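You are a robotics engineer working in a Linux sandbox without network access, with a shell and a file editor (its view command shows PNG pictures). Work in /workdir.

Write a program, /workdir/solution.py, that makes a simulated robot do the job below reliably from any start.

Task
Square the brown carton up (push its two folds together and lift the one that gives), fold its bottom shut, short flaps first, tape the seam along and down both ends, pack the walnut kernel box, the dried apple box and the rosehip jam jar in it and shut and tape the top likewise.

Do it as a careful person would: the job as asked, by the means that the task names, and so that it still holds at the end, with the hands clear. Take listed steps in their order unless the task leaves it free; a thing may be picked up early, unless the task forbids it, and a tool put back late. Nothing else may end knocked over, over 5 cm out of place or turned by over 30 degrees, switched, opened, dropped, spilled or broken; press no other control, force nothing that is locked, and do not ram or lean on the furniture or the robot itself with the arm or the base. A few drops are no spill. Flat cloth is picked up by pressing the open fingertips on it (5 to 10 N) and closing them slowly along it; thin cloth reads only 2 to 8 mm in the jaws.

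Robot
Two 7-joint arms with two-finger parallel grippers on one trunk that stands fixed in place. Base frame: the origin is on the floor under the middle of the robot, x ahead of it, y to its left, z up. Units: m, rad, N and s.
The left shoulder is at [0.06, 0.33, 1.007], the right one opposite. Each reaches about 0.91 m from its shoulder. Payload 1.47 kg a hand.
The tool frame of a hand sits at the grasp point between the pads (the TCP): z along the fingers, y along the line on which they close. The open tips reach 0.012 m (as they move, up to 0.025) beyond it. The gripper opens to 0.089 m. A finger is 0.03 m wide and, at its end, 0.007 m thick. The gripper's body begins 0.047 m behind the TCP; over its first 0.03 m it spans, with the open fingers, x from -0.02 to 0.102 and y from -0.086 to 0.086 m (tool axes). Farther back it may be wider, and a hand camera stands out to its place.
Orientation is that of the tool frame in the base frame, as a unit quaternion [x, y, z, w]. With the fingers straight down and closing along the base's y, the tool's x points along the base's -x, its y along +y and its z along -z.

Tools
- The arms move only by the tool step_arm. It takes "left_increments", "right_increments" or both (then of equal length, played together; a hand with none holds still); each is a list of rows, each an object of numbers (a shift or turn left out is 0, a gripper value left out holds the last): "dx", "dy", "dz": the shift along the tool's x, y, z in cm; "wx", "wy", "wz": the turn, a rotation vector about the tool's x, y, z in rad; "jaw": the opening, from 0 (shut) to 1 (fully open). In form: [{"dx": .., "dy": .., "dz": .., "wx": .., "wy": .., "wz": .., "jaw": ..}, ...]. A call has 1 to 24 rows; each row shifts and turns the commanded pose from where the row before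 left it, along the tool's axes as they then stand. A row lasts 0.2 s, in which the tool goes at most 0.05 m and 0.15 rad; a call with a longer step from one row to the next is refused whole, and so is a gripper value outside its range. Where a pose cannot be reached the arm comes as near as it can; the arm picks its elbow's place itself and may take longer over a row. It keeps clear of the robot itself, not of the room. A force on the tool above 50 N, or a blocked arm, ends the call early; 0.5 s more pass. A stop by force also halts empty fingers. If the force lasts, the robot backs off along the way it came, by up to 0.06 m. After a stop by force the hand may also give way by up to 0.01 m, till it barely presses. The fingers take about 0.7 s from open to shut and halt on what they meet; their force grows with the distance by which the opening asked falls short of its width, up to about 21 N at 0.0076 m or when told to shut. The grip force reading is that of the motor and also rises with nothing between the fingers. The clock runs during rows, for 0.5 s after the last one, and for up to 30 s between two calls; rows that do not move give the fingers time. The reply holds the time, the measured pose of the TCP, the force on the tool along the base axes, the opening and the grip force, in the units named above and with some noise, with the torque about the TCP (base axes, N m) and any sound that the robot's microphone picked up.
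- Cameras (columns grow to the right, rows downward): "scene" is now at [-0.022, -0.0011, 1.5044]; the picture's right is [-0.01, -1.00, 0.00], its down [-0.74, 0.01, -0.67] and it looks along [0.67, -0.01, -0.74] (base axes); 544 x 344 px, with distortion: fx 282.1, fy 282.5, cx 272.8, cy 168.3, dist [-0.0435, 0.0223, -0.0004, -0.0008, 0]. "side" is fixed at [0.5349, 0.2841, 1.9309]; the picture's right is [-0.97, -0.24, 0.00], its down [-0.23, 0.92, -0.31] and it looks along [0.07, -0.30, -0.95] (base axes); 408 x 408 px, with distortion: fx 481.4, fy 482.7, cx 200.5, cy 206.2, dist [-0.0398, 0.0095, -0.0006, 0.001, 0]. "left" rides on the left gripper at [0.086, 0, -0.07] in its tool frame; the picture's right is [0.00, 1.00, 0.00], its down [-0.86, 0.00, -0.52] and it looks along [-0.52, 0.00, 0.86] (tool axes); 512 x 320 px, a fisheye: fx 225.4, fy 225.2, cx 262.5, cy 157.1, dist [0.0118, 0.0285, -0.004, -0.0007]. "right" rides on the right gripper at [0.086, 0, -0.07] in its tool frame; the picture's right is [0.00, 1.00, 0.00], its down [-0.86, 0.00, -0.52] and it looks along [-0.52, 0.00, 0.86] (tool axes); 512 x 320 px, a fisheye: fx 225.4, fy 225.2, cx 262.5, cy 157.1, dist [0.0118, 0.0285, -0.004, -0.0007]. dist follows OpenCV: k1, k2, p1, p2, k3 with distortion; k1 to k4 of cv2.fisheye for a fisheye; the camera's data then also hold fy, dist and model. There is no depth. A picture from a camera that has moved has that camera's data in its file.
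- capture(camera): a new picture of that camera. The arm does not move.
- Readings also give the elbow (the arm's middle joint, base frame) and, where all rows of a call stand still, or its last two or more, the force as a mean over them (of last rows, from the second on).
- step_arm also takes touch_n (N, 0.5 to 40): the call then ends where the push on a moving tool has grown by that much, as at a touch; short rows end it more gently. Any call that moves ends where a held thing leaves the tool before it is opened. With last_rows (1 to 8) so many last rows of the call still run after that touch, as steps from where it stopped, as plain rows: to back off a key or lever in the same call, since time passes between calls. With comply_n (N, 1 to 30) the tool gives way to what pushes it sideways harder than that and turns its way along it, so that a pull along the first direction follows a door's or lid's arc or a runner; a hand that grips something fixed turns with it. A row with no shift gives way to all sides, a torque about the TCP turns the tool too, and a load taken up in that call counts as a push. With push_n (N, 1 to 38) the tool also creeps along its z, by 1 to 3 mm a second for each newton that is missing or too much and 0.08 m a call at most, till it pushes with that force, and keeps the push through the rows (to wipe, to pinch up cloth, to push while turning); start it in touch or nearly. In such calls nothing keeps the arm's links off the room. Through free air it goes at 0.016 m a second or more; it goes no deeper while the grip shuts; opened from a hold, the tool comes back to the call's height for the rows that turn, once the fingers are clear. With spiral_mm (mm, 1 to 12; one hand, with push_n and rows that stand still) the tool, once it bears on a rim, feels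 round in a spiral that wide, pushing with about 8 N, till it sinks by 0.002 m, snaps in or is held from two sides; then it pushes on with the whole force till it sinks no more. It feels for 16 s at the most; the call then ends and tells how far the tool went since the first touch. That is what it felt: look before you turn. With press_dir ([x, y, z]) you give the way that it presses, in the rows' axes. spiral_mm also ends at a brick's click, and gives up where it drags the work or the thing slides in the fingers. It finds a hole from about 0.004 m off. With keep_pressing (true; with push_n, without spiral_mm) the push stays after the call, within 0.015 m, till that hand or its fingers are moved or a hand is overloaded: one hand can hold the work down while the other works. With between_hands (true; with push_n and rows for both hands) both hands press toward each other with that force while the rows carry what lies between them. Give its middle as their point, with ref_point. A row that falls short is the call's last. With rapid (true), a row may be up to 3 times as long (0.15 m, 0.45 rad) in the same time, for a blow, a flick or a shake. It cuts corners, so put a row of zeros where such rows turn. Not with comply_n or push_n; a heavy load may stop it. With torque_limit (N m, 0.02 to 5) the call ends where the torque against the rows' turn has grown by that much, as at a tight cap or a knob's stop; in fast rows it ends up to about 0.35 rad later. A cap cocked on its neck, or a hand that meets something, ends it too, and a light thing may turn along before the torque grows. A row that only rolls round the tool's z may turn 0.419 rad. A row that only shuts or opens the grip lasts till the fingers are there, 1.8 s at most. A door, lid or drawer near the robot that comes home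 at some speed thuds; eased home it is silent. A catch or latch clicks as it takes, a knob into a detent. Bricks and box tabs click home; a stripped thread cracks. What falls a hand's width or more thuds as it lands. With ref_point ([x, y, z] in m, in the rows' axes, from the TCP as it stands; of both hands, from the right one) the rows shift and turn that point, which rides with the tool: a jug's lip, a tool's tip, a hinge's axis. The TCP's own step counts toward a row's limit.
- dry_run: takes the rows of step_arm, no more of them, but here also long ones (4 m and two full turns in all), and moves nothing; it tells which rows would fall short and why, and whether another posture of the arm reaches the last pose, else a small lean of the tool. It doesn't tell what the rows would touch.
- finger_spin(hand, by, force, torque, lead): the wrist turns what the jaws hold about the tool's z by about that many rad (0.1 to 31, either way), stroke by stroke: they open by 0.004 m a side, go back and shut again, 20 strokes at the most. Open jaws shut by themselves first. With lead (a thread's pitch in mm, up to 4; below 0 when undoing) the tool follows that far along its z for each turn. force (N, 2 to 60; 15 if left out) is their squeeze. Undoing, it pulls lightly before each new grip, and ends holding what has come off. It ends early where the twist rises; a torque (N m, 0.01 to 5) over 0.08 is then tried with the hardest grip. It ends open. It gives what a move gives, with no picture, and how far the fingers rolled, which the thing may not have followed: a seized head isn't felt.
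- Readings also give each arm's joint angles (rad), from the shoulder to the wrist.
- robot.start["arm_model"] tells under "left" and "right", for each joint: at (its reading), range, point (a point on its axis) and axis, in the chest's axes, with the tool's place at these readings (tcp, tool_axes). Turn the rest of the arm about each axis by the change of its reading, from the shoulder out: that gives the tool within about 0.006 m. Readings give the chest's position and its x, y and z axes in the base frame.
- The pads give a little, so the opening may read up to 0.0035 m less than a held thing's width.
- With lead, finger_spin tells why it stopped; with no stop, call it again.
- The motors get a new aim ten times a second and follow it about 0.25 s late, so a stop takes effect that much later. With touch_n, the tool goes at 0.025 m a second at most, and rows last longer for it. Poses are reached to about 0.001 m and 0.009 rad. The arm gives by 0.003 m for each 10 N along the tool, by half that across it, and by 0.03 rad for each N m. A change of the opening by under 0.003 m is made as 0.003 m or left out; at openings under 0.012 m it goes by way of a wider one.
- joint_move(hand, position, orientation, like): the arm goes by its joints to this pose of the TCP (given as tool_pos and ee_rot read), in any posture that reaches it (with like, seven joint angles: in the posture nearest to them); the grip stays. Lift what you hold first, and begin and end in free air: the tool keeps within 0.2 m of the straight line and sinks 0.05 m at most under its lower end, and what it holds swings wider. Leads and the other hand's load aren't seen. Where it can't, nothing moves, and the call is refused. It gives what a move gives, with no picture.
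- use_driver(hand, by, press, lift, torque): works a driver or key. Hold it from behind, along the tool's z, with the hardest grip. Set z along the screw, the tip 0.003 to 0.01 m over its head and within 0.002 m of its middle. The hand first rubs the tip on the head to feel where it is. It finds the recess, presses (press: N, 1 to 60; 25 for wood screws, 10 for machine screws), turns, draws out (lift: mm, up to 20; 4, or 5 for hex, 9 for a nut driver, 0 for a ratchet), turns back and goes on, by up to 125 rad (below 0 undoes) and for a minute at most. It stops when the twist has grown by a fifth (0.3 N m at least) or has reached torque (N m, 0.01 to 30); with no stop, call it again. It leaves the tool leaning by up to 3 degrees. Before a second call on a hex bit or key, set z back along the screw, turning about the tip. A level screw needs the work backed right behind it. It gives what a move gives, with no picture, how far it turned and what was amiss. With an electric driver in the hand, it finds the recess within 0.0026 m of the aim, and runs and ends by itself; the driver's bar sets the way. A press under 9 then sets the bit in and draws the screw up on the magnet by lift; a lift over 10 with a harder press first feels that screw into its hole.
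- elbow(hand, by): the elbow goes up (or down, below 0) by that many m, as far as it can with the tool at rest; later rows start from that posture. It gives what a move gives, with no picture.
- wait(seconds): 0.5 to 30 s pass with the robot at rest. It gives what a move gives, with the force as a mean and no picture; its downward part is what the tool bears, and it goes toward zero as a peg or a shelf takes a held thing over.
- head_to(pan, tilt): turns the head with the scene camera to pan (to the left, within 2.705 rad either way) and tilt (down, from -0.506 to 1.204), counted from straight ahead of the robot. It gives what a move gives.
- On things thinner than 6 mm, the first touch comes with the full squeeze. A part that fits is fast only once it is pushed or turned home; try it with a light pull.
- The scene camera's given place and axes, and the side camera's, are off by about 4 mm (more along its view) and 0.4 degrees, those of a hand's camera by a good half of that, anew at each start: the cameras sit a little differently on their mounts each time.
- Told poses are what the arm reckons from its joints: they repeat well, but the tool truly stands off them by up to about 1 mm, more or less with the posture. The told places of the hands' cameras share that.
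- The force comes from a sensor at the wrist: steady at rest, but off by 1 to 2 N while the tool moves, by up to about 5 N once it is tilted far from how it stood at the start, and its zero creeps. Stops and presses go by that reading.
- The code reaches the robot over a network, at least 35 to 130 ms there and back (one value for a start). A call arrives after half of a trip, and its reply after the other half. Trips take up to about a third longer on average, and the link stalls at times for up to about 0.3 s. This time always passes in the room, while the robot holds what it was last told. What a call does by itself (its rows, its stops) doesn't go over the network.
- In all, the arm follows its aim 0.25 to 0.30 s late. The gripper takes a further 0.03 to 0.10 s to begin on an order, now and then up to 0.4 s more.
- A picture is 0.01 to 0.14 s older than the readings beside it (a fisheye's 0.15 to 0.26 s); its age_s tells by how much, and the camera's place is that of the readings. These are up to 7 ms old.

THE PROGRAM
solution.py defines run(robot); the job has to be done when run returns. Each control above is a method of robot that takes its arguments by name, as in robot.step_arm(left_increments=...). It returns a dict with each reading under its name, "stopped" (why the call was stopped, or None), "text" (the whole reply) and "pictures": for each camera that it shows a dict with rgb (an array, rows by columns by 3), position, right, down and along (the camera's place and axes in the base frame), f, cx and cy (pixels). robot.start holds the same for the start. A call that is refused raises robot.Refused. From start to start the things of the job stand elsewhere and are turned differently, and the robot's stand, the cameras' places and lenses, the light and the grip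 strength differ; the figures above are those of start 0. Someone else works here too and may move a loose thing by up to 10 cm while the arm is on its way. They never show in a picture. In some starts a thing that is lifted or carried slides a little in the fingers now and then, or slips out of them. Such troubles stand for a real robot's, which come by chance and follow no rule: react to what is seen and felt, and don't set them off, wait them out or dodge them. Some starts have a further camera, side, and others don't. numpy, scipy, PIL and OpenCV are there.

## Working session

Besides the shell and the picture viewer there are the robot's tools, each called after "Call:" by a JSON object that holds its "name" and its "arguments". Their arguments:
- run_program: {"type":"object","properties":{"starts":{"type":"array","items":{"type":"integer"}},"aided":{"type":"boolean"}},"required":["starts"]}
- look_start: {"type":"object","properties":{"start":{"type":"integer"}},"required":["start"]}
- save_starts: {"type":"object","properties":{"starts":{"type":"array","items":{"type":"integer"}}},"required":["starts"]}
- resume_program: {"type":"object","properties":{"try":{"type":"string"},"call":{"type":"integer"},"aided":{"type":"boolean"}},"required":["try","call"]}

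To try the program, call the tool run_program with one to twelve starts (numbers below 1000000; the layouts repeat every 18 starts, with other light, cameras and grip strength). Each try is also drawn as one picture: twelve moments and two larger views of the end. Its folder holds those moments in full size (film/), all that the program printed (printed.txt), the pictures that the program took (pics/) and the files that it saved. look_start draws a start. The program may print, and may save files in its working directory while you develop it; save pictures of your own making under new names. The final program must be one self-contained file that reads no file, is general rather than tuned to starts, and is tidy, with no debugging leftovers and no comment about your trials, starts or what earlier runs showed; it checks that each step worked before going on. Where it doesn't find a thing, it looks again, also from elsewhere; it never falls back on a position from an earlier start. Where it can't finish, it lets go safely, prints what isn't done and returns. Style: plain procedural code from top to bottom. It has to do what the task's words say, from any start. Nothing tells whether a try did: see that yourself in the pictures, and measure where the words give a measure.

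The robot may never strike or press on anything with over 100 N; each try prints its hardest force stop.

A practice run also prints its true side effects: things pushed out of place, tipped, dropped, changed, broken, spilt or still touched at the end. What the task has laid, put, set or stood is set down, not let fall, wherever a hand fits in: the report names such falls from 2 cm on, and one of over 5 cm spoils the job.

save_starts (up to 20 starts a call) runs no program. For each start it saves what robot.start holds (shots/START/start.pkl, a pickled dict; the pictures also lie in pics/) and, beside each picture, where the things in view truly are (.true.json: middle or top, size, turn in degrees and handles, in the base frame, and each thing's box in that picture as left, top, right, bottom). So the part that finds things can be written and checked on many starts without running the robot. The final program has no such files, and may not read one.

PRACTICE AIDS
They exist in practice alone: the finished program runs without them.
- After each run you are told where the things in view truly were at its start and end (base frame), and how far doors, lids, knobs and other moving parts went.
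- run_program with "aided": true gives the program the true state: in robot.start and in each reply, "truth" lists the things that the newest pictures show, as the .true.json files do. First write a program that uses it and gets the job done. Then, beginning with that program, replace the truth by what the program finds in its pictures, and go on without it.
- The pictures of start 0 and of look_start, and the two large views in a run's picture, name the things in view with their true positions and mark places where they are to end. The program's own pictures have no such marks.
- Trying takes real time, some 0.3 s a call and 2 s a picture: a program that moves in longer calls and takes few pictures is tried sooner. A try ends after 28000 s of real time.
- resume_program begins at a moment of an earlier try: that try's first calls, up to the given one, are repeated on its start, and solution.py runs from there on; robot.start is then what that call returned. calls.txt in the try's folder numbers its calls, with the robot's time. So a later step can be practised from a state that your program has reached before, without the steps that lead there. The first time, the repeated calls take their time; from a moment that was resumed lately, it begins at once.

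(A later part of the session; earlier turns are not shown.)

```bash
cd /workdir && cat src/b_see.py src/c_job.py
```

```text
# ---------------------------------------------------------------- seeing

def prepared(picture):
    """Adds the logarithms of the colours, in which an edge is as strong in shade as in light."""
    rgb = picture['rgb'].astype(np.float32)
    return dict(picture, log=np.log(rgb + 0.1 * np.median(rgb) + 1))


def look(camera):
    if camera in HANDS:
        go(camera, aim[camera], rest=1)
    return prepared(call('capture', camera=camera)['pictures'][camera])


def project(picture, points):
    """The pixels at which points show."""
    x, y, z = [(points - picture['position']) @ picture[axis] for axis in ('right', 'down', 'along')]
    k = picture['dist']
    if picture['model'] == 'fisheye':
        across = np.hypot(x, y) + 1e-9
        angle = np.arctan2(across, z)
        scale = angle * np.polyval([k[3], k[2], k[1], k[0], 1], angle ** 2) / across
    else:
        z = np.maximum(z, 1e-3)
        scale = np.polyval([k[1], k[0], 1], (x * x + y * y) / (z * z)) / z
    return np.stack([picture['cx'] + picture['f'] * x * scale, picture['cy'] + picture['fy'] * y * scale], -1)


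def sample(image, pixels):
    """The image's values at any array of pixels; not a number outside it."""
    flat = pixels.reshape(-1, 2).astype(np.float32)
    table = np.pad(flat, ((0, -len(flat) % 1024), (0, 0))).reshape(-1, 1024, 2)
    values = cv2.remap(image, table, None, cv2.INTER_LINEAR, borderValue=(np.nan,) * 4)
    return values.reshape(-1, *image.shape[2:])[:len(flat)].reshape(pixels.shape[:-1] + image.shape[2:])


def across_lines(picture, lines, gap):
    """The mean colours to the left of, on and to the right of short lines, given by their ends."""
    ends = project(picture, lines)
    way = ends[..., 1, :] - ends[..., 0, :]
    normal = way[..., ::-1] * (1, -1) / (np.linalg.norm(way, axis=-1, keepdims=True) + 1e-6)
    points = ends[..., :1, :] + np.linspace(0.1, 0.9, 5)[:, None] * way[..., None, :]
    image = cv2.GaussianBlur(picture['log'], (0, 0), 0.4 * gap)
    return [sample(image, points + side * gap * normal[..., None, :]).mean(-2) for side in (1, 0, -1)]


def darkness(picture, lines, gap):
    """How clearly each line shows as a dark one, from 0 to 1."""
    left, middle, right = [colour.mean(-1) for colour in across_lines(picture, lines, gap)]
    return np.nan_to_num(np.tanh(np.maximum(np.minimum(left, right) - middle, 0) / 0.4))


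def search(score, start, spans, steps, rounds=4):
    """The values near start with the best score, from ever finer grids, and that score.

    The score is asked for many rows of values at once, and for the coarseness of the grid.
    """
    best, spans, steps = np.array(start, float), np.array(spans, float), np.array(steps, float)
    for level in range(rounds):
        ranges = [np.arange(-round(span / step), round(span / step) + 1) * step for span, step in zip(spans, steps)]
        rows = best + np.stack(np.meshgrid(*ranges), -1).reshape(-1, len(best))
        scores = np.concatenate([score(rows[i:i + 500], 0.5 ** level) for i in range(0, len(rows), 500)])
        best, spans, steps = rows[scores.argmax()], np.minimum(spans, 1.5 * steps), steps / 2
    return best, scores.max()


def gun_in_hand():
    """By the dark ring round its hub: the tilt of the fingers against the gun, and how far the gun has slid ahead."""
    picture = look('right')
    position, rotation = pose_of('right')
    around = np.linspace(0, 360, 49)
    ring = HUB + HUB_RADIUS * np.stack([cos(around), sin(around), 0 * around], -1)
    lines = np.stack([ring[:-1], ring[1:]], 1)

    def score(rows, coarse):
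        frames = Rotation.from_rotvec(np.outer(-rows[:, 0], Y), degrees=True).as_matrix()
        local = lines + rows[:, 1, None, None, None] * X + rows[:, 2, None, None, None] * Y
        points = position + np.einsum('ij,kjl,knel->knei', rotation, frames, local)
        return darkness(picture, points, 2.5 + 4 * coarse).sum(-1)

    (tilt, slide, aside), clarity = search(score, (20, 0, 0), (36, 0.02, 0.006), (2, 0.002, 0.002))
    note('in hand', tilt, slide, aside, clarity)
    if clarity < 6:
        raise GiveUp('the tape gun is not in the hand')
    return vec(tilt, slide)


# ---------------------------------------------------------------- squaring the carton

def fold_arc(angle):
    """The way from the lower crease of the right wall to its upper one."""
    return WALL_SPAN * (Z * sin(angle) - Y * cos(angle))


def leaning(fold, angle):
    """The pose in which the right fingertips hold the right wall at an angle to the table."""
    lean, over = np.interp(angle, [30, 100], [0, 22]), np.interp(angle, [80, 110], [0, 1])
    point = fold - LENGTH * Y - 0.008 * X + (0.007 * over - 0.004) * Z + fold_arc(angle) * (1 - 0.09 * over)
    return placed(point - 0.003 * (Y * sin(angle) + Z * cos(angle)),
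                  tool(-Z * cos(lean) + Y * sin(lean) + 0.15 * X, X), vec(0, -0.006, 0.025))


def push_folds(fold, heading, goods):
    """Pushes the two folds together and lifts the right one.

    On the way the carton is turned square to the table and slid clear of the goods. Tells where its left fold ends up.
    """
    ex, ey = axes(heading)
    middle = fold - (LENGTH + WALL_SPAN) / 2 * ey
    end = middle + (LENGTH + WALL_SPAN) / 2 * Y
    room = min([place[1] - 0.045 - end[1] for place in goods if abs(place[0] - end[0]) < 0.17], default=1)
    slide = vec(0.65 - end[0], -np.clip(0.125 - room, 0, 0.07), 0)

    def carried(pose, part=1):
        swing = turn(Z, -heading * part)
        return middle + swing @ (pose[0] - middle) + slide * part, swing @ pose[1]

    left_spot, right_spot = vec(-0.008, 0.006, 0.025), vec(-0.008, -0.006, 0.025)
    left = placed(fold - 0.015 * ex + 0.005 * ey, tool(-Z - 0.16 * ey + 0.27 * ex, ex), left_spot)
    right = placed(fold - 0.015 * ex - (LENGTH + WALL_SPAN + 0.012) * ey,
                   tool(-Z - 0.09 * ey + 0.18 * ex, ex), right_spot)
    leant = tool(-Z - 0.7 * Y + 0.2 * X, X)
    enter('left', [shifted(left, 0.2 * Z - 0.04 * ex), left, carried(left), (carried(left)[0], leant)])
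    enter('right', [shifted(right, 0.2 * Z - 0.04 * ex), right, leaning(end + slide, 85), leaning(end + slide, 135)])
    move([shifted(left, 0.1 * Z), shifted(left, 0.02 * Z)], [shifted(right, 0.1 * Z), shifted(right, 0.02 * Z)],
         left_jaw=0, right_jaw=0, rest=1)
    if not feel('left', -0.026 * Z) or tip_of('left')[2] > TABLE + 0.008:
        raise GiveUp('the left fingertips did not get down beside the fold')
    if feel('right', -0.0135 * Z) or not feel('right', 0.04 * ey, 4):
        raise GiveUp('the right fingertips did not find the fold')
    left, right = aim['left'], aim['right']

    def squeezed(angle, squeeze):
        part = np.clip((angle - 14) / 38, 0, 1)
        lift = turn(Z, heading) @ (fold_arc(angle) - fold_arc(2))
        return carried(shifted(left, -squeeze / 2 * ey), part), carried(shifted(right, lift + squeeze / 2 * ey), part)

    stages = [squeezed(*stage) for stage in ((3, 0.012), (5, 0.024), (8, 0.032), (14, 0.03), (22, 0.018),
                                             (32, 0.01), (42, 0.007), (52, 0.005))]
    move([stage[0] for stage in stages], [stage[1] for stage in stages], step=0.006, rest=3)
    if not 2 < (force_on('left') - force_on('right'))[1] / 2 < 14:
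        raise GiveUp('the fold did not give')
    go('left', placed(aim['left'][0] + aim['left'][1] @ left_spot + 0.004 * Z, leant, left_spot))
    go('right', [squeezed(angle, 0.004)[1] for angle in (62, 72, 80, 85)], step=0.01, rest=1)
    go('right', [squeezed(angle, 0.004)[1] for angle in (70, 55)], step=0.015)
    go('right', [shifted(aim['right'], fold_arc(angle) - fold_arc(55) - 0.002 * Y) for angle in (40, 25)], step=0.015)
    position, rotation = pose_of('left')
    move(shifted(aim['left'], 0.02 * Y + 0.1 * Z), shifted(aim['right'], -0.015 * Y))
    rise('left')
    return vec(end[0] + slide[0], (position + rotation @ left_spot)[1], TABLE)


def overbend_walls(fold):
    """Pins the lowest flap and leans the walls far past square, so that they spring back to it."""
    pin = placed(fold - 0.125 * Y - (HEIGHT / 2 + FLAP - 0.015) * X + 0.009 * Z,
                 tool(pointing(-15, 28), Z), vec(-0.015, 0, 0.025))
    before = shifted(pin, -0.04 * X)
    way = [shifted(before, 0.2 * Z + 0.06 * Y), shifted(before, 0.05 * Z), before]
    enter('left', way + [pin])
    go('left', way, jaw=0.012)
    go('left', pin, step=0.02)
    if not feel('left', -0.02 * Z, 3):
        raise GiveUp('the lowest flap was not found')
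    pinning = shifted(aim['left'], -0.009 * Z - 0.004 * X)
    move(pinning, shifted(leaning(fold, 23), -0.014 * Y), step=0.01, rest=3)
    zero = force_on('right')
    if not feel('right', 0.035 * Y, 3):
        raise GiveUp('the upper fold was not found')
    found = aim['right'][0] - leaning(fold, 26)[0] + 0.003 * Y
    go('right', [shifted(leaning(fold, angle), found * max(0, 1.3 - angle / 80))
                 for angle in range(30, 131, 10)], step=0.015, rest=3)
    for angle in range(133, 146, 3):
        go('right', leaning(fold, angle), rest=3)
        if np.linalg.norm(force_on('right') - zero) > 10:
            break
    go('right', [leaning(fold, angle) for angle in range(130, 59, -10)], step=0.02)
    shift('right', -0.03 * Y + 0.06 * Z)
    go('left', [shifted(pin, 0.004 * Z), before], step=0.02)
    go('left', [shifted(before, -0.03 * X), shifted(before, -0.03 * X + 0.25 * Z + 0.06 * Y)])
    park('right')


def stand_carton(middle, heading, spot, spot_heading):
    """Takes the lying tube by its uppermost flap and stands it, bottom up, at the work spot."""
    ex, ey = axes(heading)
    reach, along = HEIGHT / 2 + FLAP - 0.008, 0.04
    edge = middle + WIDTH / 2 * Z - reach * ex + along * ey
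    end = spot + WIDTH / 2 * axes(spot_heading)[0] + along * axes(spot_heading)[1]
    paths = []
    for slant in (-15, -30, -42):
        pinch = edge, tool(pointing(heading + slant), -ey)
        path = [shifted(backed(pinch, 0.07), 0.17 * Z), backed(pinch, 0.07), pinch]
        for part in np.linspace(0, 1, 7):
            position = edge + (end - edge) * part ** 2
            position[2] = TABLE + 0.025 + (reach + HEIGHT / 2 + FLAP) * sin(90 * part) + WIDTH * cos(90 * part)
            path.append((position, turn(Z, (spot_heading - heading) * part ** 2) @ turn(ey, 90 * part) @ pinch[1]))
        paths.append(path)
    path = paths[enter('left', *paths)]
    go('left', path[1], jaw=0.04)
    go('left', path[2], step=0.02)
    take('left', 'the flap', 0.002, 0.007)
    go('left', path[3:], step=0.02, swing=0.09)
    shift('left', -0.012 * Z, rest=2)
    feel('left', -0.025 * Z, 1.5)
    grip('left', 0.035)
    go('left', backed(aim['left'], 0.07))
    rise('left')


# ---------------------------------------------------------------- folding the flaps

def flap_point(hinge, inward, angle, radius):
    """A point on a flap's outer face and that face's normal. The angle counts inward from upright."""
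    normal = Z * sin(angle) - inward * cos(angle)
    return hinge + radius * (inward * sin(angle) + Z * cos(angle)) + 0.0015 * normal, normal


def pushing(top, heading, side, angle):
    """The pose in which a hand holds its short flap at an angle; side is 1 for the left, -1 for the right."""
    ex, ey = axes(heading)
    rotation = tool(pointing(heading - 90, np.interp(angle, [30, 100], [3, 19])), Z) if side > 0 \
        else tool(-Z + 0.14 * ey + 0.12 * ex, ex)
    return tip_on(*flap_point(top + side * LENGTH / 2 * ey - 0.004 * Z, -side * ey, angle, 0.056), rotation)


def twisting(top, heading, angle, along=0.095):
    """The pose in which the left hand has the end of the near long flap between its fingers."""
    ex, ey = axes(heading)
    outward = ex * sin(angle) + Z * cos(angle)
    return top - WIDTH / 2 * ex + 0.056 * outward + along * ey, tool(-ey, outward)


def drawing(top, heading, angle):
    """The pose in which the right fingertips hold the far long flap at an angle."""
    ex, ey = axes(heading)
    lean = np.interp(angle, [0, 80], [16, 0])
    point, normal = flap_point(top + WIDTH / 2 * ex - 0.025 * ey, -ex, angle, np.interp(angle, [40, 90], [0.058, 0.052]))
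    return tip_on(point, normal, tool(-Z * cos(lean) + ex * sin(lean) + 0.1 * ey, ex))


def closing(top, heading, angle):
    """The pose in which the nearer of the parted left fingertips holds the near long flap at an angle."""
    ex, ey = axes(heading)
    point, _ = flap_point(top - WIDTH / 2 * ex + 0.065 * ey, ex, angle, 0.057)
    return placed(point + 0.0145 * ex, tool(pointing(heading - 90, 15 * sin(angle)), Z), vec(-0.015, 0, 0.0245))


def steadying(top, heading):
    """The pose in which the left fingertips hold the shut carton beside the seam."""
    ex, ey = axes(heading)
    return placed(top + 0.054 * ex + 0.02 * ey + 0.002 * Z, tool(pointing(heading - 130, 18), Z), vec(-0.015, 0, 0.025))


def reach_flaps(top, heading):
    """Brings both hands over the carton, in postures for all that follows until the tape is on."""
    ey = axes(heading)[1]
    enter('left', [shifted(pushing(top, heading, 1, -22), 0.12 * Z + 0.03 * ey), pushing(top, heading, 1, 103),
                   twisting(top, heading, 0, 0.138), twisting(top, heading, 62), closing(top, heading, 90),
                   steadying(top, heading)])
    enter('right', [shifted(pushing(top, heading, -1, -22), 0.1 * Z - 0.03 * axes(heading)[0]),
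                    pushing(top, heading, -1, 105), drawing(top, heading, -25), drawing(top, heading, 90)])


def fold_short_flaps(top, heading):
    """Pushes both short flaps in at once, a little past level."""
    def both(*angles):
        return [[pushing(top, heading, side, angle) for angle in angles] for side in (1, -1)]

    move(*[[shifted(path[0], 0.05 * Z)] + path for path in both(-22)], left_jaw=0, right_jaw=0)
    move(*both(-15, 0, 15, 30, 45, 60, 75, 90, 103), step=0.015, rest=2)
    move(*both(85, 65, 45), step=0.02)
    move(shifted(aim['left'], 0.03 * Z + 0.08 * axes(heading)[1]), shifted(aim['right'], 0.04 * Z))


def fold_long_flaps(top, heading, near_angle):
    """Folds both long flaps over the short ones and ends with the left fingertips holding the seam."""
    holding = top + 0.028 * axes(heading)[0] + 0.01 * Z, tool(-Z, axes(heading)[0])
    move(twisting(top, heading, near_angle, 0.138), shifted(holding, 0.065 * Z), left_jaw=0.04, right_jaw=FULL_JAW, rest=2)
    go('right', holding, step=0.015)
    go('left', twisting(top, heading, near_angle), step=0.02)
    take('left', 'the long flap', 0.002, 0.007)
    go('left', [twisting(top, heading, angle) for angle in np.linspace(near_angle, 62, 9)], step=0.02, swing=0.08)
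    shift('right', 0.085 * Z)
    go('right', [shifted(drawing(top, heading, -25), 0.04 * Z), drawing(top, heading, -25)], jaw=0, step=0.025)
    go('right', [drawing(top, heading, angle) for angle in range(-15, 91, 15)], step=0.015)
    shift('right', -0.002 * Z)
    go('left', [twisting(top, heading, angle) for angle in (50, 36)], step=0.01)
    grip('left', 0.022)
    go('left', closing(top, heading, 25), step=0.02)
    zero = steady_force('left')
    go('left', [closing(top, heading, angle) for angle in (30, 45, 60, 75, 90, 96)], step=0.015, rest=3)
    if not press('left', -Z, 13, zero):
        raise GiveUp('the long flaps are not held down')
    shift('right', 0.08 * Z)
    go('right', shifted(aim['right'], 0.08 * Z - 0.1 * Y - 0.05 * X))


# ---------------------------------------------------------------- taping

def over_gun(hold):
    return [shifted(hold, 0.26 * Z - 0.05 * X), shifted(hold, 0.12 * Z), hold]


def take_gun(handle, heading):
    """Lifts the tape gun by its handle. Tells the pose of the grasp and how the gun shows when it sits right."""
    hold = handle, tool(-Z, pointing(heading)) @ turn(Y, GUN_TILT)
    enter('right', over_gun(hold))
    go('right', shifted(hold, 0.08 * Z), jaw=0.045)
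    go('right', hold, step=0.02)
    take('right', 'the tape gun', 0.018, 0.026)
    seated = gun_in_hand()
    go('right', over_gun(hold)[1::-1], step=0.025)
    return hold, seated


def seat_gun(spot, seated):
    """Lets the gun hang. If it has sagged in the fingers, rests its roller on the table and turns the hand back.

    Tells where its roller is and how the fingers lean.
    """
    def hanging(heading, height, tilt):
        gun = tool(pointing(heading, np.interp(height, [0.03, 0.1], [28, 10])), -Z)
        position, rotation = placed(spot + (height + ROLLER_RADIUS) * Z, gun, ROLLER)
        return position, rotation @ turn(Y, tilt)

    headings = 30, 45, 60
    heading = headings[enter('right', *[[hanging(heading, 0.17, GUN_TILT), hanging(heading, 0, 46), hanging(heading, 0, 2)]
                                        for heading in headings])]
    for _ in range(4):
        tilt, slide = gun_in_hand() - seated + (GUN_TILT, 0)
        if 3 < tilt < 17:
            return ROLLER + slide * X, tilt
        go('right', [hanging(heading, 0.1, tilt), hanging(heading, 0.025 + slide, tilt)], step=0.025, rest=2)
        if not feel('right', -0.04 * Z):
            raise GiveUp('the tape gun did not meet the table')
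        position, rotation = shifted(aim['right'], -0.002 * Z)
        go('right', [(position, rotation), (position, rotation @ turn(Y, 2 - tilt))], swing=0.05, rest=3)
        note('seat', force_on('right'))
        go('right', [hanging(heading, height, GUN_TILT) for height in (0.03, 0.1, 0.17)], step=0.025)
    raise GiveUp('the tape gun does not sit right in the hand')


def rolling(top, heading, roller, tilt, along, height, facing, slope, force):
    """The pose that presses the roller on the carton's outline with a force.

    The outline faces 0 on the right wall, 90 on top and 180 on the left wall. The slope is that of the handle.
    """
    ex, ey = axes(heading)
    normal = Z * sin(facing) - ey * cos(facing)
    position, rotation = placed(top + along * ey + height * Z + ROLLER_RADIUS * normal,
                                tool(ex, -ey * cos(slope) - Z * sin(slope)), roller)
    lever = unit(rotation @ roller)
    lengthwise = lever * (lever @ normal)
    return position - force * (0.0007 * lengthwise + 0.0022 * (normal - lengthwise)), rotation @ turn(Y, tilt)


def tape_seam(top, heading, roller, tilt):
    """Rolls the tape up the right wall, along the seam and down the left wall, and cuts it."""
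    ex, ey = axes(heading)
    end, face, tail = LENGTH / 2 + 0.002, 0.002, -0.062
    top = top.copy()

    def poses(*places):
        return [rolling(top, heading, roller, tilt, *place) for place in places]

    def bear(place, step=0.006):
        normal = Z * sin(place[2]) - ey * cos(place[2])
        for _ in range(6):
            go('right', poses(place), step=step, rest=3)
            missing = place[4] - (force_on('right') - zero) @ normal
            note('bear', place, force_on('right') - zero, reading('right', 'width'))
            if abs(missing) < 0.15 * place[4]:
                return
            top[:] -= normal * np.clip(0.0012 * missing * (0.5 if place[2] == 90 else 1), -0.004, 0.004)
        raise GiveUp('the roller does not bear on the carton')

    entry, start = (-end - 0.08, 0.04, 0, 104, 0), (-end - 0.02, tail, 0, 114, 0)
    enter('right', poses(entry, start, (-end, face, 90, 80, 0), (0, face, 90, 90, 0), (end, face, 90, 55, 0),
                         (end, tail, 180, 41, 0), (end + 0.06, tail, 180, 70, 0)))
    go('right', poses((-end - 0.05, 0, 0, 114, 0), start), rest=3)
    zero = steady_force('right')
    for height in (tail, -0.04, -0.015):
        bear((-end, height, 0, 114, 4.5))
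    for place in ((-end, -0.003, 10, 112, 4), (-end, 0, 35, 95, 3.5), (-end, face, 60, 82, 3.5), (-end, face, 90, 80, 4), (-0.094, face, 90, 80, 5)):
        go('right', poses(place), step=0.005, swing=0.08, rest=3)
        note('corner', place, force_on('right') - zero, reading('right', 'width'))
    for along, slope in ((-0.085, 80), (-0.045, 85), (-0.005, 90)):
        bear((along, face, 90, slope, 9), 0.008)
    aside = steadying(top, heading)
    go('left', [shifted(closing(top, heading, 90), 0.012 * Z), shifted(aside, 0.015 * Z + 0.02 * ey),
                shifted(aside, 0.012 * Z)], step=0.02, jaw=0)
    hold_zero = steady_force('left')
    go('left', shifted(aside, -0.008 * Z), step=0.005, rest=3)
    if not press('left', -Z, 15, hold_zero):
        raise GiveUp('the carton is not held down')
    for along, slope in ((0.04, 80), (0.085, 60)):
        bear((along, face, 90, slope, 8), 0.008)
    for facing in (90, 110, 135, 160, 180):
        go('right', poses((end, face, facing, 55 - (facing - 90) * 0.155, 6.5 - (facing - 90) / 45)), step=0.005, rest=3)
        note('corner', facing, force_on('right') - zero, reading('right', 'width'))
    for height in (-0.012, -0.035, tail):
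        bear((end, height, 180, 41, 4.5))
    go('right', poses((end + 0.008, tail, 180, 41, 0)), step=0.006)
    for away, slope in ((0.014, 48), (0.03, 62), (0.06, 70), (0.09, 70), (0.11, 70)):
        go('right', poses((end + away, tail, 180, slope, 0)), step=0.01, rest=1)
        note('cut', away, slope, force_on('right') - zero)
        if 'snap' in link['reply']['text']:
            break
    else:
        raise GiveUp('the tape was not cut')
    go('left', [shifted(aside, 0.03 * Z), shifted(aside, 0.12 * Z + 0.15 * Y)])
    go('right', poses((end + 0.06, 0.03, 180, 75, 0), (end, 0.13, 180, 75, 0)))


def put_gun_back(hold):
    enter('right', over_gun(hold))
    go('right', [over_gun(hold)[1], shifted(hold, 0.008 * Z)], step=0.02, rest=2)
    feel('right', -0.009 * Z, 6)
    grip('right', 0.045)
    shift('right', 0.15 * Z)


# ---------------------------------------------------------------- turning the carton over

def turn_over(place, heading, spot, spot_heading):
    """Takes the carton between the hands by its ends and rolls it over on the right fingertips, on to the work spot."""
    depth, opening = 0.05, 0.07
    start, high, end = place + (BOTTOM_UP - depth) * Z, spot + 0.165 * Z, spot + (depth - 0.002) * Z

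    def left(middle, heading, away, angle):
        ey = axes(heading)[1]
        return placed(middle + (LENGTH / 2 + away) * ey, tool(-ey, turn(ey, angle) @ Z), tip_reach(opening) * Z)

    def right(middle, heading, away):
        ey = axes(heading)[1]
        return placed(middle - (LENGTH / 2 + away) * ey, tool(pointing(heading + 40, 40), -ey), TIP - 0.015 * X)

    squeeze = -0.0005
    ways = [[left(start + 0.15 * Z, heading, 0.04, way), left(start, heading, 0.025, way), left(start, heading, squeeze, way)]
            + [left(high, spot_heading, squeeze, way * part) for part in (1, 0.75, 0.5, 0.25, 0)]
            + [left(end, spot_heading, squeeze, 0)] for way in (180, -180)]
    lefts = ways[enter('left', *ways)]
    rights = [right(start + 0.15 * Z, heading, 0.04), right(start, heading, 0.025), right(start, heading, squeeze)] \
        + [right(high, spot_heading, squeeze)] * 5 + [right(end, spot_heading, squeeze)]
    enter('right', rights)
    move(lefts[1], rights[1], left_jaw=opening, right_jaw=0, rest=3)
    zero = force_on('right')
    move(lefts[2], rights[2], step=0.005, rest=3)
    note('squeeze', force_on('right') - zero)
    ey = axes(heading)[1]
    for _ in range(5):
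        missing = 5 + (force_on('right') - zero) @ ey
        if missing < 1:
            break
        rights = [shifted(pose, 0.001 * missing * ey) for pose in rights]
        go('right', rights[2], step=0.003, rest=3)
        note('squeeze', force_on('right') - zero)
    else:
        raise GiveUp('the carton is not between the hands')
    laden.update(HANDS)
    move(lefts[3:8], rights[3:8], step=0.015, swing=0.1)
    move(lefts[8], rights[8], step=0.012, rest=2)
    laden.clear()
    ey = axes(spot_heading)[1]
    move(shifted(lefts[8], 0.02 * ey), shifted(rights[8], -0.03 * ey), step=0.01)
    move(shifted(lefts[8], 0.03 * ey + 0.22 * Z), shifted(rights[8], -0.04 * ey + 0.22 * Z))


# ---------------------------------------------------------------- packing

def splaying(top, heading, angle):
    """The pose in which the right hand has the edge of the near long flap between its fingers."""
    ex, ey = axes(heading)
    outward = ex * sin(angle) + Z * cos(angle)
    return top - WIDTH / 2 * ex + 0.062 * outward - 0.058 * ey, tool(-outward, -ey)


def hold_open(top, heading):
    """Takes the near long flap, slides the carton toward the left arm, bends the flap outward and holds the carton down by it.

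    Tells where the carton's top is then.
    """
    ex, ey = axes(heading)
    pinch, slid = splaying(top, heading, 0), top + PACKING_SLIDE * ey
    enter('right', [shifted(pinch, 0.12 * Z), pinch, splaying(slid, heading, SPLAY / 2), splaying(slid, heading, SPLAY)])
    go('right', shifted(pinch, 0.045 * Z), jaw=0.04, rest=1)
    go('right', pinch, step=0.015)
    take('right', 'the long flap', 0.002, 0.007)
    go('right', shifted(splaying(slid, heading, 0), 0.001 * Z), step=0.01)
    go('right', [shifted(splaying(slid, heading, angle), 0.004 * (sin(angle) - 1) * Z + 0.001 * ex)
                 for angle in np.linspace(0, SPLAY, 9)], step=0.004, swing=0.06, rest=2)
    return slid


def let_flap_go(top, heading):
    """Eases the flap back to where it rests, slides the carton back and lets go."""
    go('right', [shifted(splaying(top, heading, angle), -depth * Z)
                 for angle, depth in ((-65, 0.006), (-50, 0.003), (SPLAY_REST, 0))], step=0.01, swing=0.06)
    shift('right', -PACKING_SLIDE * axes(heading)[1], step=0.008, rest=2)
    grip('right', 0.03)
    go('right', backed(aim['right'], 0.06), step=0.02)
    rise('right')


def inside(floor, heading, along, height, opening):
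    """The pose of the left hand with its fingertips at a height over the carton's bottom."""
    ex, ey = axes(heading)
    point = floor + along * ey - 0.004 * ex
    lean = np.clip((np.linalg.norm((point - arms['left']['points'][1])[:2]) - 0.682) / 0.31, 0, 0.5)
    return placed(point + height * Z, tool(-Z * np.sqrt(1 - lean ** 2) - ey * lean, -ex), tip_reach(opening) * Z)


def pinches(name, top, heading):
    """Ways down to a thing for the left hand, with the lean that the thing would keep in it; the most upright first."""
    outward = top - arms['left']['points'][1]
    headings = [heading] if GOODS[name][0] > GOODS[name][1] else heading_of(outward) + vec(0, 45, -45)
    for pitch, roll, skew in ((0, 0, 0), (0, 6, 0), (7, 6, 0), (14, 0, 0), (14, 10, 0), (14, 12, 12), (25, 0, 0), (25, 12, 12),
                              (35, 12, 22), (45, 12, 25)):
        ways = []
        for heading in headings:
            off = wrap(heading_of(outward) - heading, 180)
            ahead, aside = axes(heading_of(outward) - off + np.clip(off, -skew, skew))
            fingers = (ahead * sin(pitch) - Z * cos(pitch)) * cos(roll) + aside * np.sign(off) * sin(roll)
            for side in (1, -1):
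                rotation = tool(fingers, side * (ahead * cos(pitch) + Z * sin(pitch)))
                pose = placed(top - PINCH * Z, rotation, tip_reach(GOODS[name][1]) * Z)
                ways.append([shifted(pose, 0.2 * Z - 0.03 * unit(outward)), shifted(pose, 0.06 * Z), pose])
        yield pitch, ways


def pick_up(name, top, heading):
    """Lifts one of the goods by its top. Tells by how much the fingers lean against it."""
    for pitch, ways in pinches(name, top, heading):
        if plan('left', ways)[0] > 0.2:
            break
    way = ways[enter('left', *ways)]
    note('pick', name, pitch)
    go('left', way[1], jaw=GOODS[name][1] + 0.026, rest=1)
    go('left', way[2], step=0.015)
    take('left', 'the ' + name, GOODS[name][1] - 0.007, GOODS[name][1] + 0.005)
    go('left', way[1::-1], step=0.025)
    return pitch


def pack(name, floor, heading, along, push_to):
    """Sets the held thing on the carton's bottom, and slides it toward an end with the shut fingers."""
    width, height = GOODS[name][1:]
    down = [shifted(inside(floor, heading, along, 0.23, width), 0.035 * axes(heading)[1]), inside(floor, heading, along, 0.12, width),
            inside(floor, heading, along, height - PINCH, width)]
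    enter('left', down)
    go('left', down[1], step=0.03, rest=3)
    note('in', force_on('left'))
    if not feel('left', -(0.145 - height) * Z, 2.5):
        raise GiveUp('the %s did not come to rest' % name)
    note('rest', pose_of('left')[0][2] - down[2][0][2], force_on('left'))
    grip('left', width + 0.009)
    go('left', inside(floor, heading, along, height + 0.025, width), step=0.015)
    if push_to is not None:
        behind = along - np.sign(push_to - along) * (width / 2 + 0.018)
        go('left', inside(floor, heading, behind, height + 0.025, 0), jaw=0, step=0.006, rest=2)
        go('left', inside(floor, heading, behind, 0.019, 0), step=0.012, rest=3)
        zero = force_on('left')
        go('left', inside(floor, heading, push_to, 0.019, 0), step=0.008, rest=3)
        note('pushed', force_on('left') - zero)
        go('left', [inside(floor, heading, 0.7 * push_to, 0.024, 0), inside(floor, heading, 0, 0.07, 0)], step=0.015)
    go('left', down[1::-1], step=0.03)
```

```bash
cd /workdir && cat src/dbg.py src/t.py; cat kin.py | head -80; cat tmp/v.py tmp/d.py; cat tr.sh b.sh
```

```text
# ================================================================ DEBUG
import pickle
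np.set_printoptions(precision=4, suppress=True, linewidth=200)
TR = {}
def note(*a):
    def f(x):
        if isinstance(x, (np.ndarray, list, tuple)): return '[' + ' '.join(f(y) for y in x) + ']'
        if isinstance(x, (float, np.floating)): return ('%.4f' if abs(x) < 0.1 else '%.3f' if abs(x) < 1.3 else '%.1f') % x
        return str(x)
    print('#%d' % link.get('n', 0), *[f(x) for x in a])
_call = call
def call(name, **k):
    import traceback
    r = _call(name, **k); link['n'] = link.get('n', 0) + 1
    who = '/'.join('%s:%d' % (f.name, f.lineno) for f in traceback.extract_stack()[:-1] if f.name not in ('call', 'move', 'go', 'shift', 'run', 'swing_to', 'feel', 'grip', 'rise', 'steady_force', 'press', 'enter', '<module>') and 'solution' in f.filename)[-60:]
    known = ('time_s', 'left_', 'right_', 'chest', 'head', 'picture', 'scene', 'side', 'left', 'right:', 'truth')
    odd = [l[:170] for l in r['text'].split('\n') if l and (not l.startswith(known) or 'hand' in l[:12]) and 'heard: rip' not in l and 'allow a turn' not in l and 'as was asked' not in l]
    if name == 'joint_move' and np.abs(np.array(r[k['hand'] + '_joint angles']) - k['like']).max() > 0.15: odd.append('POSTURE %s for %s' % (r[k['hand'] + '_joint angles'], np.round(k['like'], 2)))
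    if name != 'capture':
        big = max(np.linalg.norm(r[h + '_wrist_force']) for h in HANDS)
        if odd or big > 22: note('!!', who, name, *odd, 'F', np.round(r['left_wrist_force']), np.round(r['right_wrist_force']))
        with open('trace.txt', 'a') as o:
            o.write('%d t%.0f %s | %s\n' % (link['n'], r['time_s'], who, ' | '.join('%s F%s w%.4f q%s' % (np.round(r[h + '_tool_pos'], 3).tolist(), r[h + '_wrist_force'], r[h + '_width'], np.round(r[h + '_joint angles'], 1).tolist()) for h in HANDS)))
    for t in r.get('truth', []) if name == 'capture' else []: TR[t['name']] = t
    return r
def truth(*need, cams=('scene', 'side', 'left', 'right')):
    TR.clear()
    for cam in cams:
        try: call('capture', camera=cam)
        except link['robot'].Refused: continue
        if all(n in TR for n in need): break
    return TR
C = 'brown carton'
def state(tag=''):
    T = truth(C, C + ' back wall')
    th = [t['now'] for n, t in T.items() if n.endswith(('left wall', 'right wall'))] or [180 - T[C + ' back wall']['now']]
    note(tag, 'th', float(th[0]), T[C]['centre'], 'yaw', T[C]['yaw'], 'tilt', T[C]['tilt'], ' '.join('%s=%.0f' % (''.join(w[0] for w in n.split()[2:4]), t['now']) for n, t in sorted(T.items()) if 'flap' in n and abs(t['now']) > 1.5))
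def t_heading(near=0): return near + wrap(TR[C]['yaw'] + 90 - near, 180)
def t_flat():
    b = truth(C + ' back wall')[C + ' back wall']; h = heading_of(-np.array(b['axis'])); p = np.array(b['centre']) + 0.24 * axes(h)[1]; p[2] = TABLE
    return p, h
def t_middle(near=0):
    state(); return (np.array(TR[C]['centre']) + TR[C + ' back wall']['centre']) / 2, t_heading(near)
def t_top():
    c, h = t_middle(45); return c + 0.048 * Z, h
def t_gun():
    g = truth('blue tape gun')['blue tape gun']; u, v = axes(g['yaw']); p = np.array(g['centre']) - 0.045 * u - 0.019 * v; p[2] = 0.772
    return p, g['yaw']
def begin(robot):
    link.update(robot=robot, reply=robot.start)
    read_arms(robot.start if 'arm_model' in robot.start else pickle.load(open('/workdir/shots/0/start.pkl', 'rb')))
    aim.update({hand: pose_of(hand) for hand in HANDS})
def start_up():
    for hand in HANDS: park(hand)
    call('head_to', pan=-0.2, tilt=0.85)
SPOT = vec(0.61, -0.2, TABLE)
def t_goods():
    T = truth(*GOODS); return {k: (np.array(T[k]['centre']), T[k]['yaw']) for k in GOODS if k in T}
def guarded(f):
    def run(robot):
        begin(robot)
        try: f(robot)
        except GiveUp as e: note('GIVEUP', e)
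        try: state('end')
        except KeyError: pass
    return run
def dry(hand, path):
    rows = []; cur = pose_of(hand)
    for target in path:
        values = np.r_[100 * cur[1].T @ (target[0] - cur[0]), turn_vector(cur[1].T @ target[1])]
        rows.append(dict(zip(('dx', 'dy', 'dz', 'wx', 'wy', 'wz'), np.round(values, 6).tolist()))); cur = target
    r = link['robot'].dry_run(**{hand + '_increments': rows}); print('DRY', r['text'][:500])
DATA = []
def snap(tag, *cams):
    T, pics = {}, {}
    for cam in cams:
        r = call('capture', camera=cam); pics[cam] = r['pictures'][cam]; T.update({t['name']: t for t in r.get('truth', [])})
    DATA.append(dict(tag=tag, pics=pics, truth=T, poses={h: pose_of(h) for h in HANDS}, widths={h: reading(h, 'width') for h in HANDS})); pickle.dump(DATA, open('data.pkl', 'wb'))
    TR.update(T); return T
@guarded
def run(robot):
    laden.add('right')
    zero = force_on('left')
    shift('left', -0.009 * Z, step=0.004, rest=3); note(force_on('left') - zero)
    top, h = t_top(); top[2] = TABLE + UPRIGHT
    tape_seam(top, h, ROLLER, 12)
    put_gun_back((vec(0.686, -0.667, 0.772) + 0.009 * pointing(18), tool(-Z, pointing(18)) @ turn(Y, GUN_TILT)))
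    snap('taped', 'scene')
    for p, hd, ln in ((top - 0.06 * axes(h)[1], 75, 35), (top, 30, 15)):
        enter('right', [viewpoint(p, hd, 0.3, ln)]); go('right', aim['right'], rest=2); snap('taped', 'right')
import numpy as np, pickle, cv2
from scipy.spatial.transform import Rotation as Rot
from scipy.optimize import least_squares
np.set_printoptions(precision=4,suppress=True,linewidth=160)
def project(pic,P):
    P=np.atleast_2d(P)-pic['position']
    x,y,z=P@pic['right'],P@pic['down'],P@pic['along']
    k=pic['dist']
    if pic['model']=='fisheye':
        r=np.hypot(x,y)+1e-12; t=np.arctan2(r,z); t2=t*t
        s=t*(1+t2*(k[0]+t2*(k[1]+t2*(k[2]+t2*k[3]))))/r
        u,v=x*s,y*s
    else:
        a,b=x/z,y/z; r2=a*a+b*b; s=1+r2*(k[0]+r2*(k[1]+r2*k[4]))
        u=a*s+2*k[2]*a*b+k[3]*(r2+2*a*a); v=b*s+k[2]*(r2+2*b*b)+2*k[3]*a*b
    return np.column_stack([pic['cx']+pic['f']*u,pic['cy']+pic['fy']*v])
def rays(pic,uv):
    uv=np.atleast_2d(np.array(uv,float)); u=(uv[:,0]-pic['cx'])/pic['f']; v=(uv[:,1]-pic['cy'])/pic['fy']; k=pic['dist']
    if pic['model']=='fisheye':
        rd=np.hypot(u,v)+1e-12; t=rd.copy()
        for _ in range(12):
            t2=t*t; t=rd/(1+t2*(k[0]+t2*(k[1]+t2*(k[2]+t2*k[3]))))
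        d=np.column_stack([u/rd*np.sin(t),v/rd*np.sin(t),np.cos(t)])
    else:
        K=np.eye(3); n=cv2.undistortPoints(np.column_stack([u,v])[:,None],K,np.array(k))[:,0]
        d=np.column_stack([n,np.ones(len(n))]); d/=np.linalg.norm(d,axis=1)[:,None]
    return d@np.array([pic['right'],pic['down'],pic['along']])
def onz(pic,uv,z):
    d=rays(pic,uv); return pic['position']+d*((z-pic['position'][2])/d[:,2])[:,None]
def tri(obs):
    A=np.zeros((3,3));b=np.zeros(3)
    for pic,uv in obs:
        d=rays(pic,uv)[0]; M=np.eye(3)-np.outer(d,d); A+=M; b+=M@pic['position']
    p=np.linalg.solve(A,b); return p,[float(np.round(np.linalg.norm(project(pic,p)[0]-uv),1)) for pic,uv in obs]
def loadpic(path):
    import json
    path=path.replace('.png','')
    d=json.load(open(path+'.json'))
    d={k:(np.array(v) if isinstance(v,list) else v) for k,v in d.items()}
    d['rgb']=cv2.imread(path+'.png')[...,::-1].copy(); return d
def ortho(pic,o,ex,ey,xr,yr,res=0.0005,grid=0.02):
    xs=np.arange(xr[0],xr[1],res); ys=np.arange(yr[1],yr[0],-res)
    X,Y=np.meshgrid(xs,ys); P=np.array(o)+X[...,None]*np.array(ex)+Y[...,None]*np.array(ey)
    uv=project(pic,P.reshape(-1,3)).reshape(*X.shape,2).astype(np.float32)
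    im=cv2.remap(pic['rgb'],uv[...,0],uv[...,1],cv2.INTER_CUBIC)[...,::-1].copy()
    if grid:
        for gx in np.arange(np.ceil(xr[0]/grid)*grid,xr[1],grid):
            c=int(round((gx-xr[0])/res)); cv2.putText(im,'%.0f'%(gx*1000),(c-10,12),0,0.35,(0,255,255),1)
            for gy in np.arange(np.ceil(yr[0]/grid)*grid,yr[1],grid):
                r=int(round((yr[1]-gy)/res)); cv2.circle(im,(c,r),1,(0,255,0),-1)
                cv2.putText(im,'%.0f'%(gy*1000),(0,r+3),0,0.35,(0,255,255),1)
    return im
import sys,glob,cv2,numpy as np
# usage: v.py run  spec...   spec = cam[:index[:x0,y0,x1,y1]] ; height H
run=sorted(glob.glob('runs/%s_*'%sys.argv[1]))[0]; H=int(sys.argv[2]); cols=int(sys.argv[3]); ims=[]
for s in sys.argv[4:]:
    s=s.split(':'); fs=sorted(glob.glob(run+'/pics/*_%s.png'%s[0])) if s[0]!='film' else sorted(glob.glob(run+'/film/*.png'))
    idx=[-1] if len(s)<2 or s[1]=='' else (range(len(fs)) if s[1]=='all' else [int(i) for i in s[1].split(',')])
    for i in idx:
        f=fs[i]; im=cv2.imread(f)
        if len(s)>2: x0,y0,x1,y1=map(int,s[2].split(',')); im=im[y0:y1,x0:x1]
        k=H/im.shape[0]; im=cv2.resize(im,(int(im.shape[1]*k),H),interpolation=cv2.INTER_CUBIC if k>1 else cv2.INTER_AREA)
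        cv2.putText(im,f.split('/')[-1][:-4],(3,14),0,0.45,(0,255,255),1); ims.append(im)
rows=[np.hstack(ims[i:i+cols]) for i in range(0,len(ims),cols)]; W=max(r.shape[1] for r in rows)
cv2.imwrite('tmp/a.png',np.vstack([np.pad(r,((0,0),(0,W-r.shape[1]),(0,0))) for r in rows]))
import pickle,glob,cv2,numpy as np,sys
def load(run): 
    return {int(d.split('start')[-1]):pickle.load(open(d+'/data.pkl','rb')) for d in sorted(glob.glob('/workdir/runs/%s_start*'%run)) if glob.glob(d+'/data.pkl')}
def sheet(ims,cols,H=None,out='/workdir/tmp/a.png'):
    if H: ims=[cv2.resize(im,(int(im.shape[1]*H/im.shape[0]),H),interpolation=cv2.INTER_AREA if H<im.shape[0] else cv2.INTER_CUBIC) for im in ims]
    rows=[np.hstack(ims[i:i+cols]) for i in range(0,len(ims),cols)]; W=max(r.shape[1] for r in rows)
    cv2.imwrite(out,np.vstack([np.pad(r,((0,0),(0,W-r.shape[1]),(0,0))) for r in rows])[...,::-1])
# usage: tr.sh RUN from to [q]
f=$(ls -d /workdir/runs/$1_*)/trace.txt
if [ -n "$4" ]; then awk -v a=$2 -v b=$3 '$1>=a&&$1<=b' $f; else awk -v a=$2 -v b=$3 '$1>=a&&$1<=b' $f | sed 's/ q\[[^]]*\]//g'; fi | sed 's/, / /g; s/\b0\./\./g'
cd /workdir; cat src/a_core.py src/b_see.py src/c_job.py src/dbg.py src/t.py > solution.py 2>/dev/null; python3 -m py_compile solution.py
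```

```bash
cd /workdir && cat runs/059_start8/printed.txt | cut -c1-200; cat runs/052_start8/printed.txt | grep -E "bear|corner|cut" | cut -c1-160; tail -3 runs/059_start8/calls.txt; python3 tmp/v.py 059 330 3 scene right:all; ls runs/059_start8/pics
```

```text
#1 [-2.4 3.2 9.3]
#2  th 87.8 [0.651 -0.147 0.790] yaw -43.0 tilt 90 bt=90 ft=90 lt=90 rt=90
#2 enter right 0 0.149 [-1.049 1.104 1.275 1.4 0.420 0.631 1.8]
#6 bear [-0.102 -0.0620 0 114 4.5] [4.2 -3.1 0.400] 0.0220
#7 bear [-0.102 -0.0620 0 114 4.5] [3.7 -2.6 0.100] 0.0220
#8 bear [-0.102 -0.0400 0 114 4.5] [3.0 -2.9 -0.1000] 0.0220
#9 bear [-0.102 -0.0150 0 114 4.5] [3.1 -2.9 -0.700] 0.0220
#10 corner [-0.102 -0.0030 10 112 4] [2.8 -2.6 -0.1000] 0.0220
#11 corner [-0.102 0 35 95 3.5] [1.9 -1.7 3.4] 0.0220
#12 corner [-0.102 0.0020 60 82 3.5] [0.900 -0.900 1.3] 0.0220
#13 corner [-0.102 0.0020 90 80 4] [1.200 -0.900 2.7] 0.0220
#14 corner [-0.0940 0.0020 90 80 5] [0.800 -0.500 7.4] 0.0220
#15 bear [-0.0850 0.0020 90 80 9] [1.000 -0.800 11.1] 0.0220
#16 bear [-0.0850 0.0020 90 80 9] [0.800 -0.600 9.8] 0.0220
#17 bear [-0.0450 0.0020 90 85 9] [0.900 -0.800 11.2] 0.0220
#18 bear [-0.0450 0.0020 90 85 9] [0.900 -0.200 8.8] 0.0220
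#19 bear [-0.0050 0.0020 90 90 9] [0.700 -0.400 8.7] 0.0220
#24 bear [0.0400 0.0020 90 80 8] [0.500 -0.600 7.9] 0.0220
#25 bear [0.0850 0.0020 90 60 8] [0.300 -0.400 7.5] 0.0220
#26 corner 90 [-2.0 2.0 1.8] 0.0220
#27 corner 110 [-2.2 1.9 2.3] 0.0220
#28 corner 135 [-2.2 1.6 2.9] 0.0220
#29 corner 160 [-3.1 2.2 3.0] 0.0220
#30 corner 180 [-4.0 2.5 3.8] 0.0220
#31 bear [0.102 -0.0120 180 41 4.5] [-7.9 8.1 17.5] 0.0220
#32 bear [0.102 -0.0120 180 41 4.5] [-2.6 2.0 -0.1000] 0.0220
#33 bear [0.102 -0.0120 180 41 4.5] [-3.5 2.7 0.600] 0.0220
#34 bear [0.102 -0.0350 180 41 4.5] [-3.3 2.6 0.300] 0.0220
#35 bear [0.102 -0.0620 180 41 4.5] [-3.5 2.6 0.600] 0.0220
#37 cut 0.0140 48 [-0.300 -0.200 0.100]
#38 cut 0.0300 62 [0.0000 -0.100 0.100]
#39 cut 0.0600 70 [-0.200 0.0000 0.100]
#40 !! tape_seam:809 step_arm heard: snap F [-5.0 0.0000 13.0] [-0.0000 0.0000 -4.0]
#40 cut 0.0900 70 [-0.100 -0.100 0.0000]
#62 end th 87.9 [0.653 -0.148 0.790] yaw -43.0 tilt 90 bt=90 ft=90 lt=90 rt=90
#44 bear [-0.102 -0.0620 0 122 4.5] [3.8 -3.6 0.400] 0.0220
#45 bear [-0.102 -0.0620 0 122 4.5] [3.4 -3.2 -0.1000] 0.0220
#46 !! tape_seam:747/bear:733 step_arm heard: rip F [-3.0 3.0 12.0] [3.0 -3.0 -5.0]
#46 bear [-0.102 -0.0400 0 122 4.5] [2.8 -3.1 -0.500] 0.0220
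#47 !! tape_seam:747/bear:733 step_arm heard: rip F [-3.0 3.0 12.0] [3.0 -3.0 -5.0]
#47 bear [-0.102 -0.0150 0 122 4.5] [2.5 -2.7 -0.400] 0.0220
#48 !! tape_seam:747/bear:733 step_arm heard: rip F [-3.0 3.0 12.0] [4.0 -3.0 -4.0]
#48 bear [-0.102 -0.0150 0 122 4.5] [3.1 -3.3 0.0000] 0.0220
#49 corner 0 [2.1 -2.3 3.0] 0.0220
#50 corner 20 [2.3 -2.1 1.4] 0.0220
#51 corner 45 [2.0 -1.7 1.5] 0.0220
#52 corner 70 [2.3 -1.8 2.0] 0.0220
#53 corner 90 [2.2 -2.7 1.9] 0.0220
#54 bear [-0.0800 0.0020 90 95 9] [6.6 -5.9 8.9] 0.0236
#55 !! tape_seam:752/bear:733 step_arm heard: rip F [-3.0 3.0 12.0] [1.000 -1.000 4.0]
#55 bear [-0.0450 0.0020 90 90 9] [0.1000 -0.700 8.2] 0.0224
#56 !! tape_seam:752/bear:733 step_arm heard: rip F [-3.0 3.0 12.0] [1.000 -1.000 4.0]
#56 bear [-0.0050 0.0020 90 90 9] [0.400 -0.700 8.7] 0.0220
#61 !! tape_seam:761/bear:733 step_arm heard: rip, rip F [-6.0 2.0 14.0] [1.000 -0.0000 3.0]
#61 bear [0.0400 0.0020 90 80 8] [0.700 -0.500 7.8] 0.0220
#62 !! tape_seam:761/bear:733 step_arm heard: rip, rip F [-5.0 2.0 14.0] [1.000 -1.000 4.0]
#62 bear [0.0850 0.0020 90 60 8] [0.600 -0.600 8.1] 0.0220
#63 corner 90 [-0.900 1.100 0.900] 0.0220
#64 corner 110 [0.1000 0.0000 0.1000] 0.0220
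#65 corner 135 [-0.200 0.0000 0.1000] 0.0220
#66 corner 160 [-0.200 0.100 0.0000] 0.0220
#67 corner 180 [-1.200 1.100 0.700] 0.0220
#68 !! tape_seam:766/bear:733 step_arm heard: rip F [-4.0 -0.0000 13.0] [-2.0 3.0 -4.0]
#68 bear [0.102 -0.0120 180 35 4.5] [-3.0 3.1 0.0000] 0.0220
#69 !! tape_seam:766/bear:733 step_arm heard: rip F [-4.0 -0.0000 14.0] [-2.0 2.0 -5.0]
#69 bear [0.102 -0.0350 180 35 4.5] [-2.6 2.5 -0.1000] 0.0220
#70 bear [0.102 -0.0350 180 35 4.5] [-3.4 3.1 0.500] 0.0220
#71 !! tape_seam:766/bear:733 step_arm heard: rip F [-4.0 -1.000 13.0] [-3.0 3.0 -4.0]
#71 bear [0.102 -0.0620 180 35 4.5] [-3.2 3.1 0.500] 0.0220
#73 cut 0.0080 50 [-0.300 0.200 0.0000]
#74 cut 0.0120 68 [-5.5 5.9 6.0]
#75 cut 0.0300 70 [0.0000 -0.200 -0.300]
#76 cut 0.0600 70 [-0.300 0.100 -0.1000]
#77 cut 0.0900 70 [-0.200 0.100 -0.1000]
401 694.6 s step_arm
402 694.7 s capture
403 694.7 s capture
403_right.json
403_right.png
405_scene.json
405_scene.png
457_scene.json
457_scene.png
461_right.json
461_right.png
466_right.json
466_right.png
467_scene.json
467_scene.png
```

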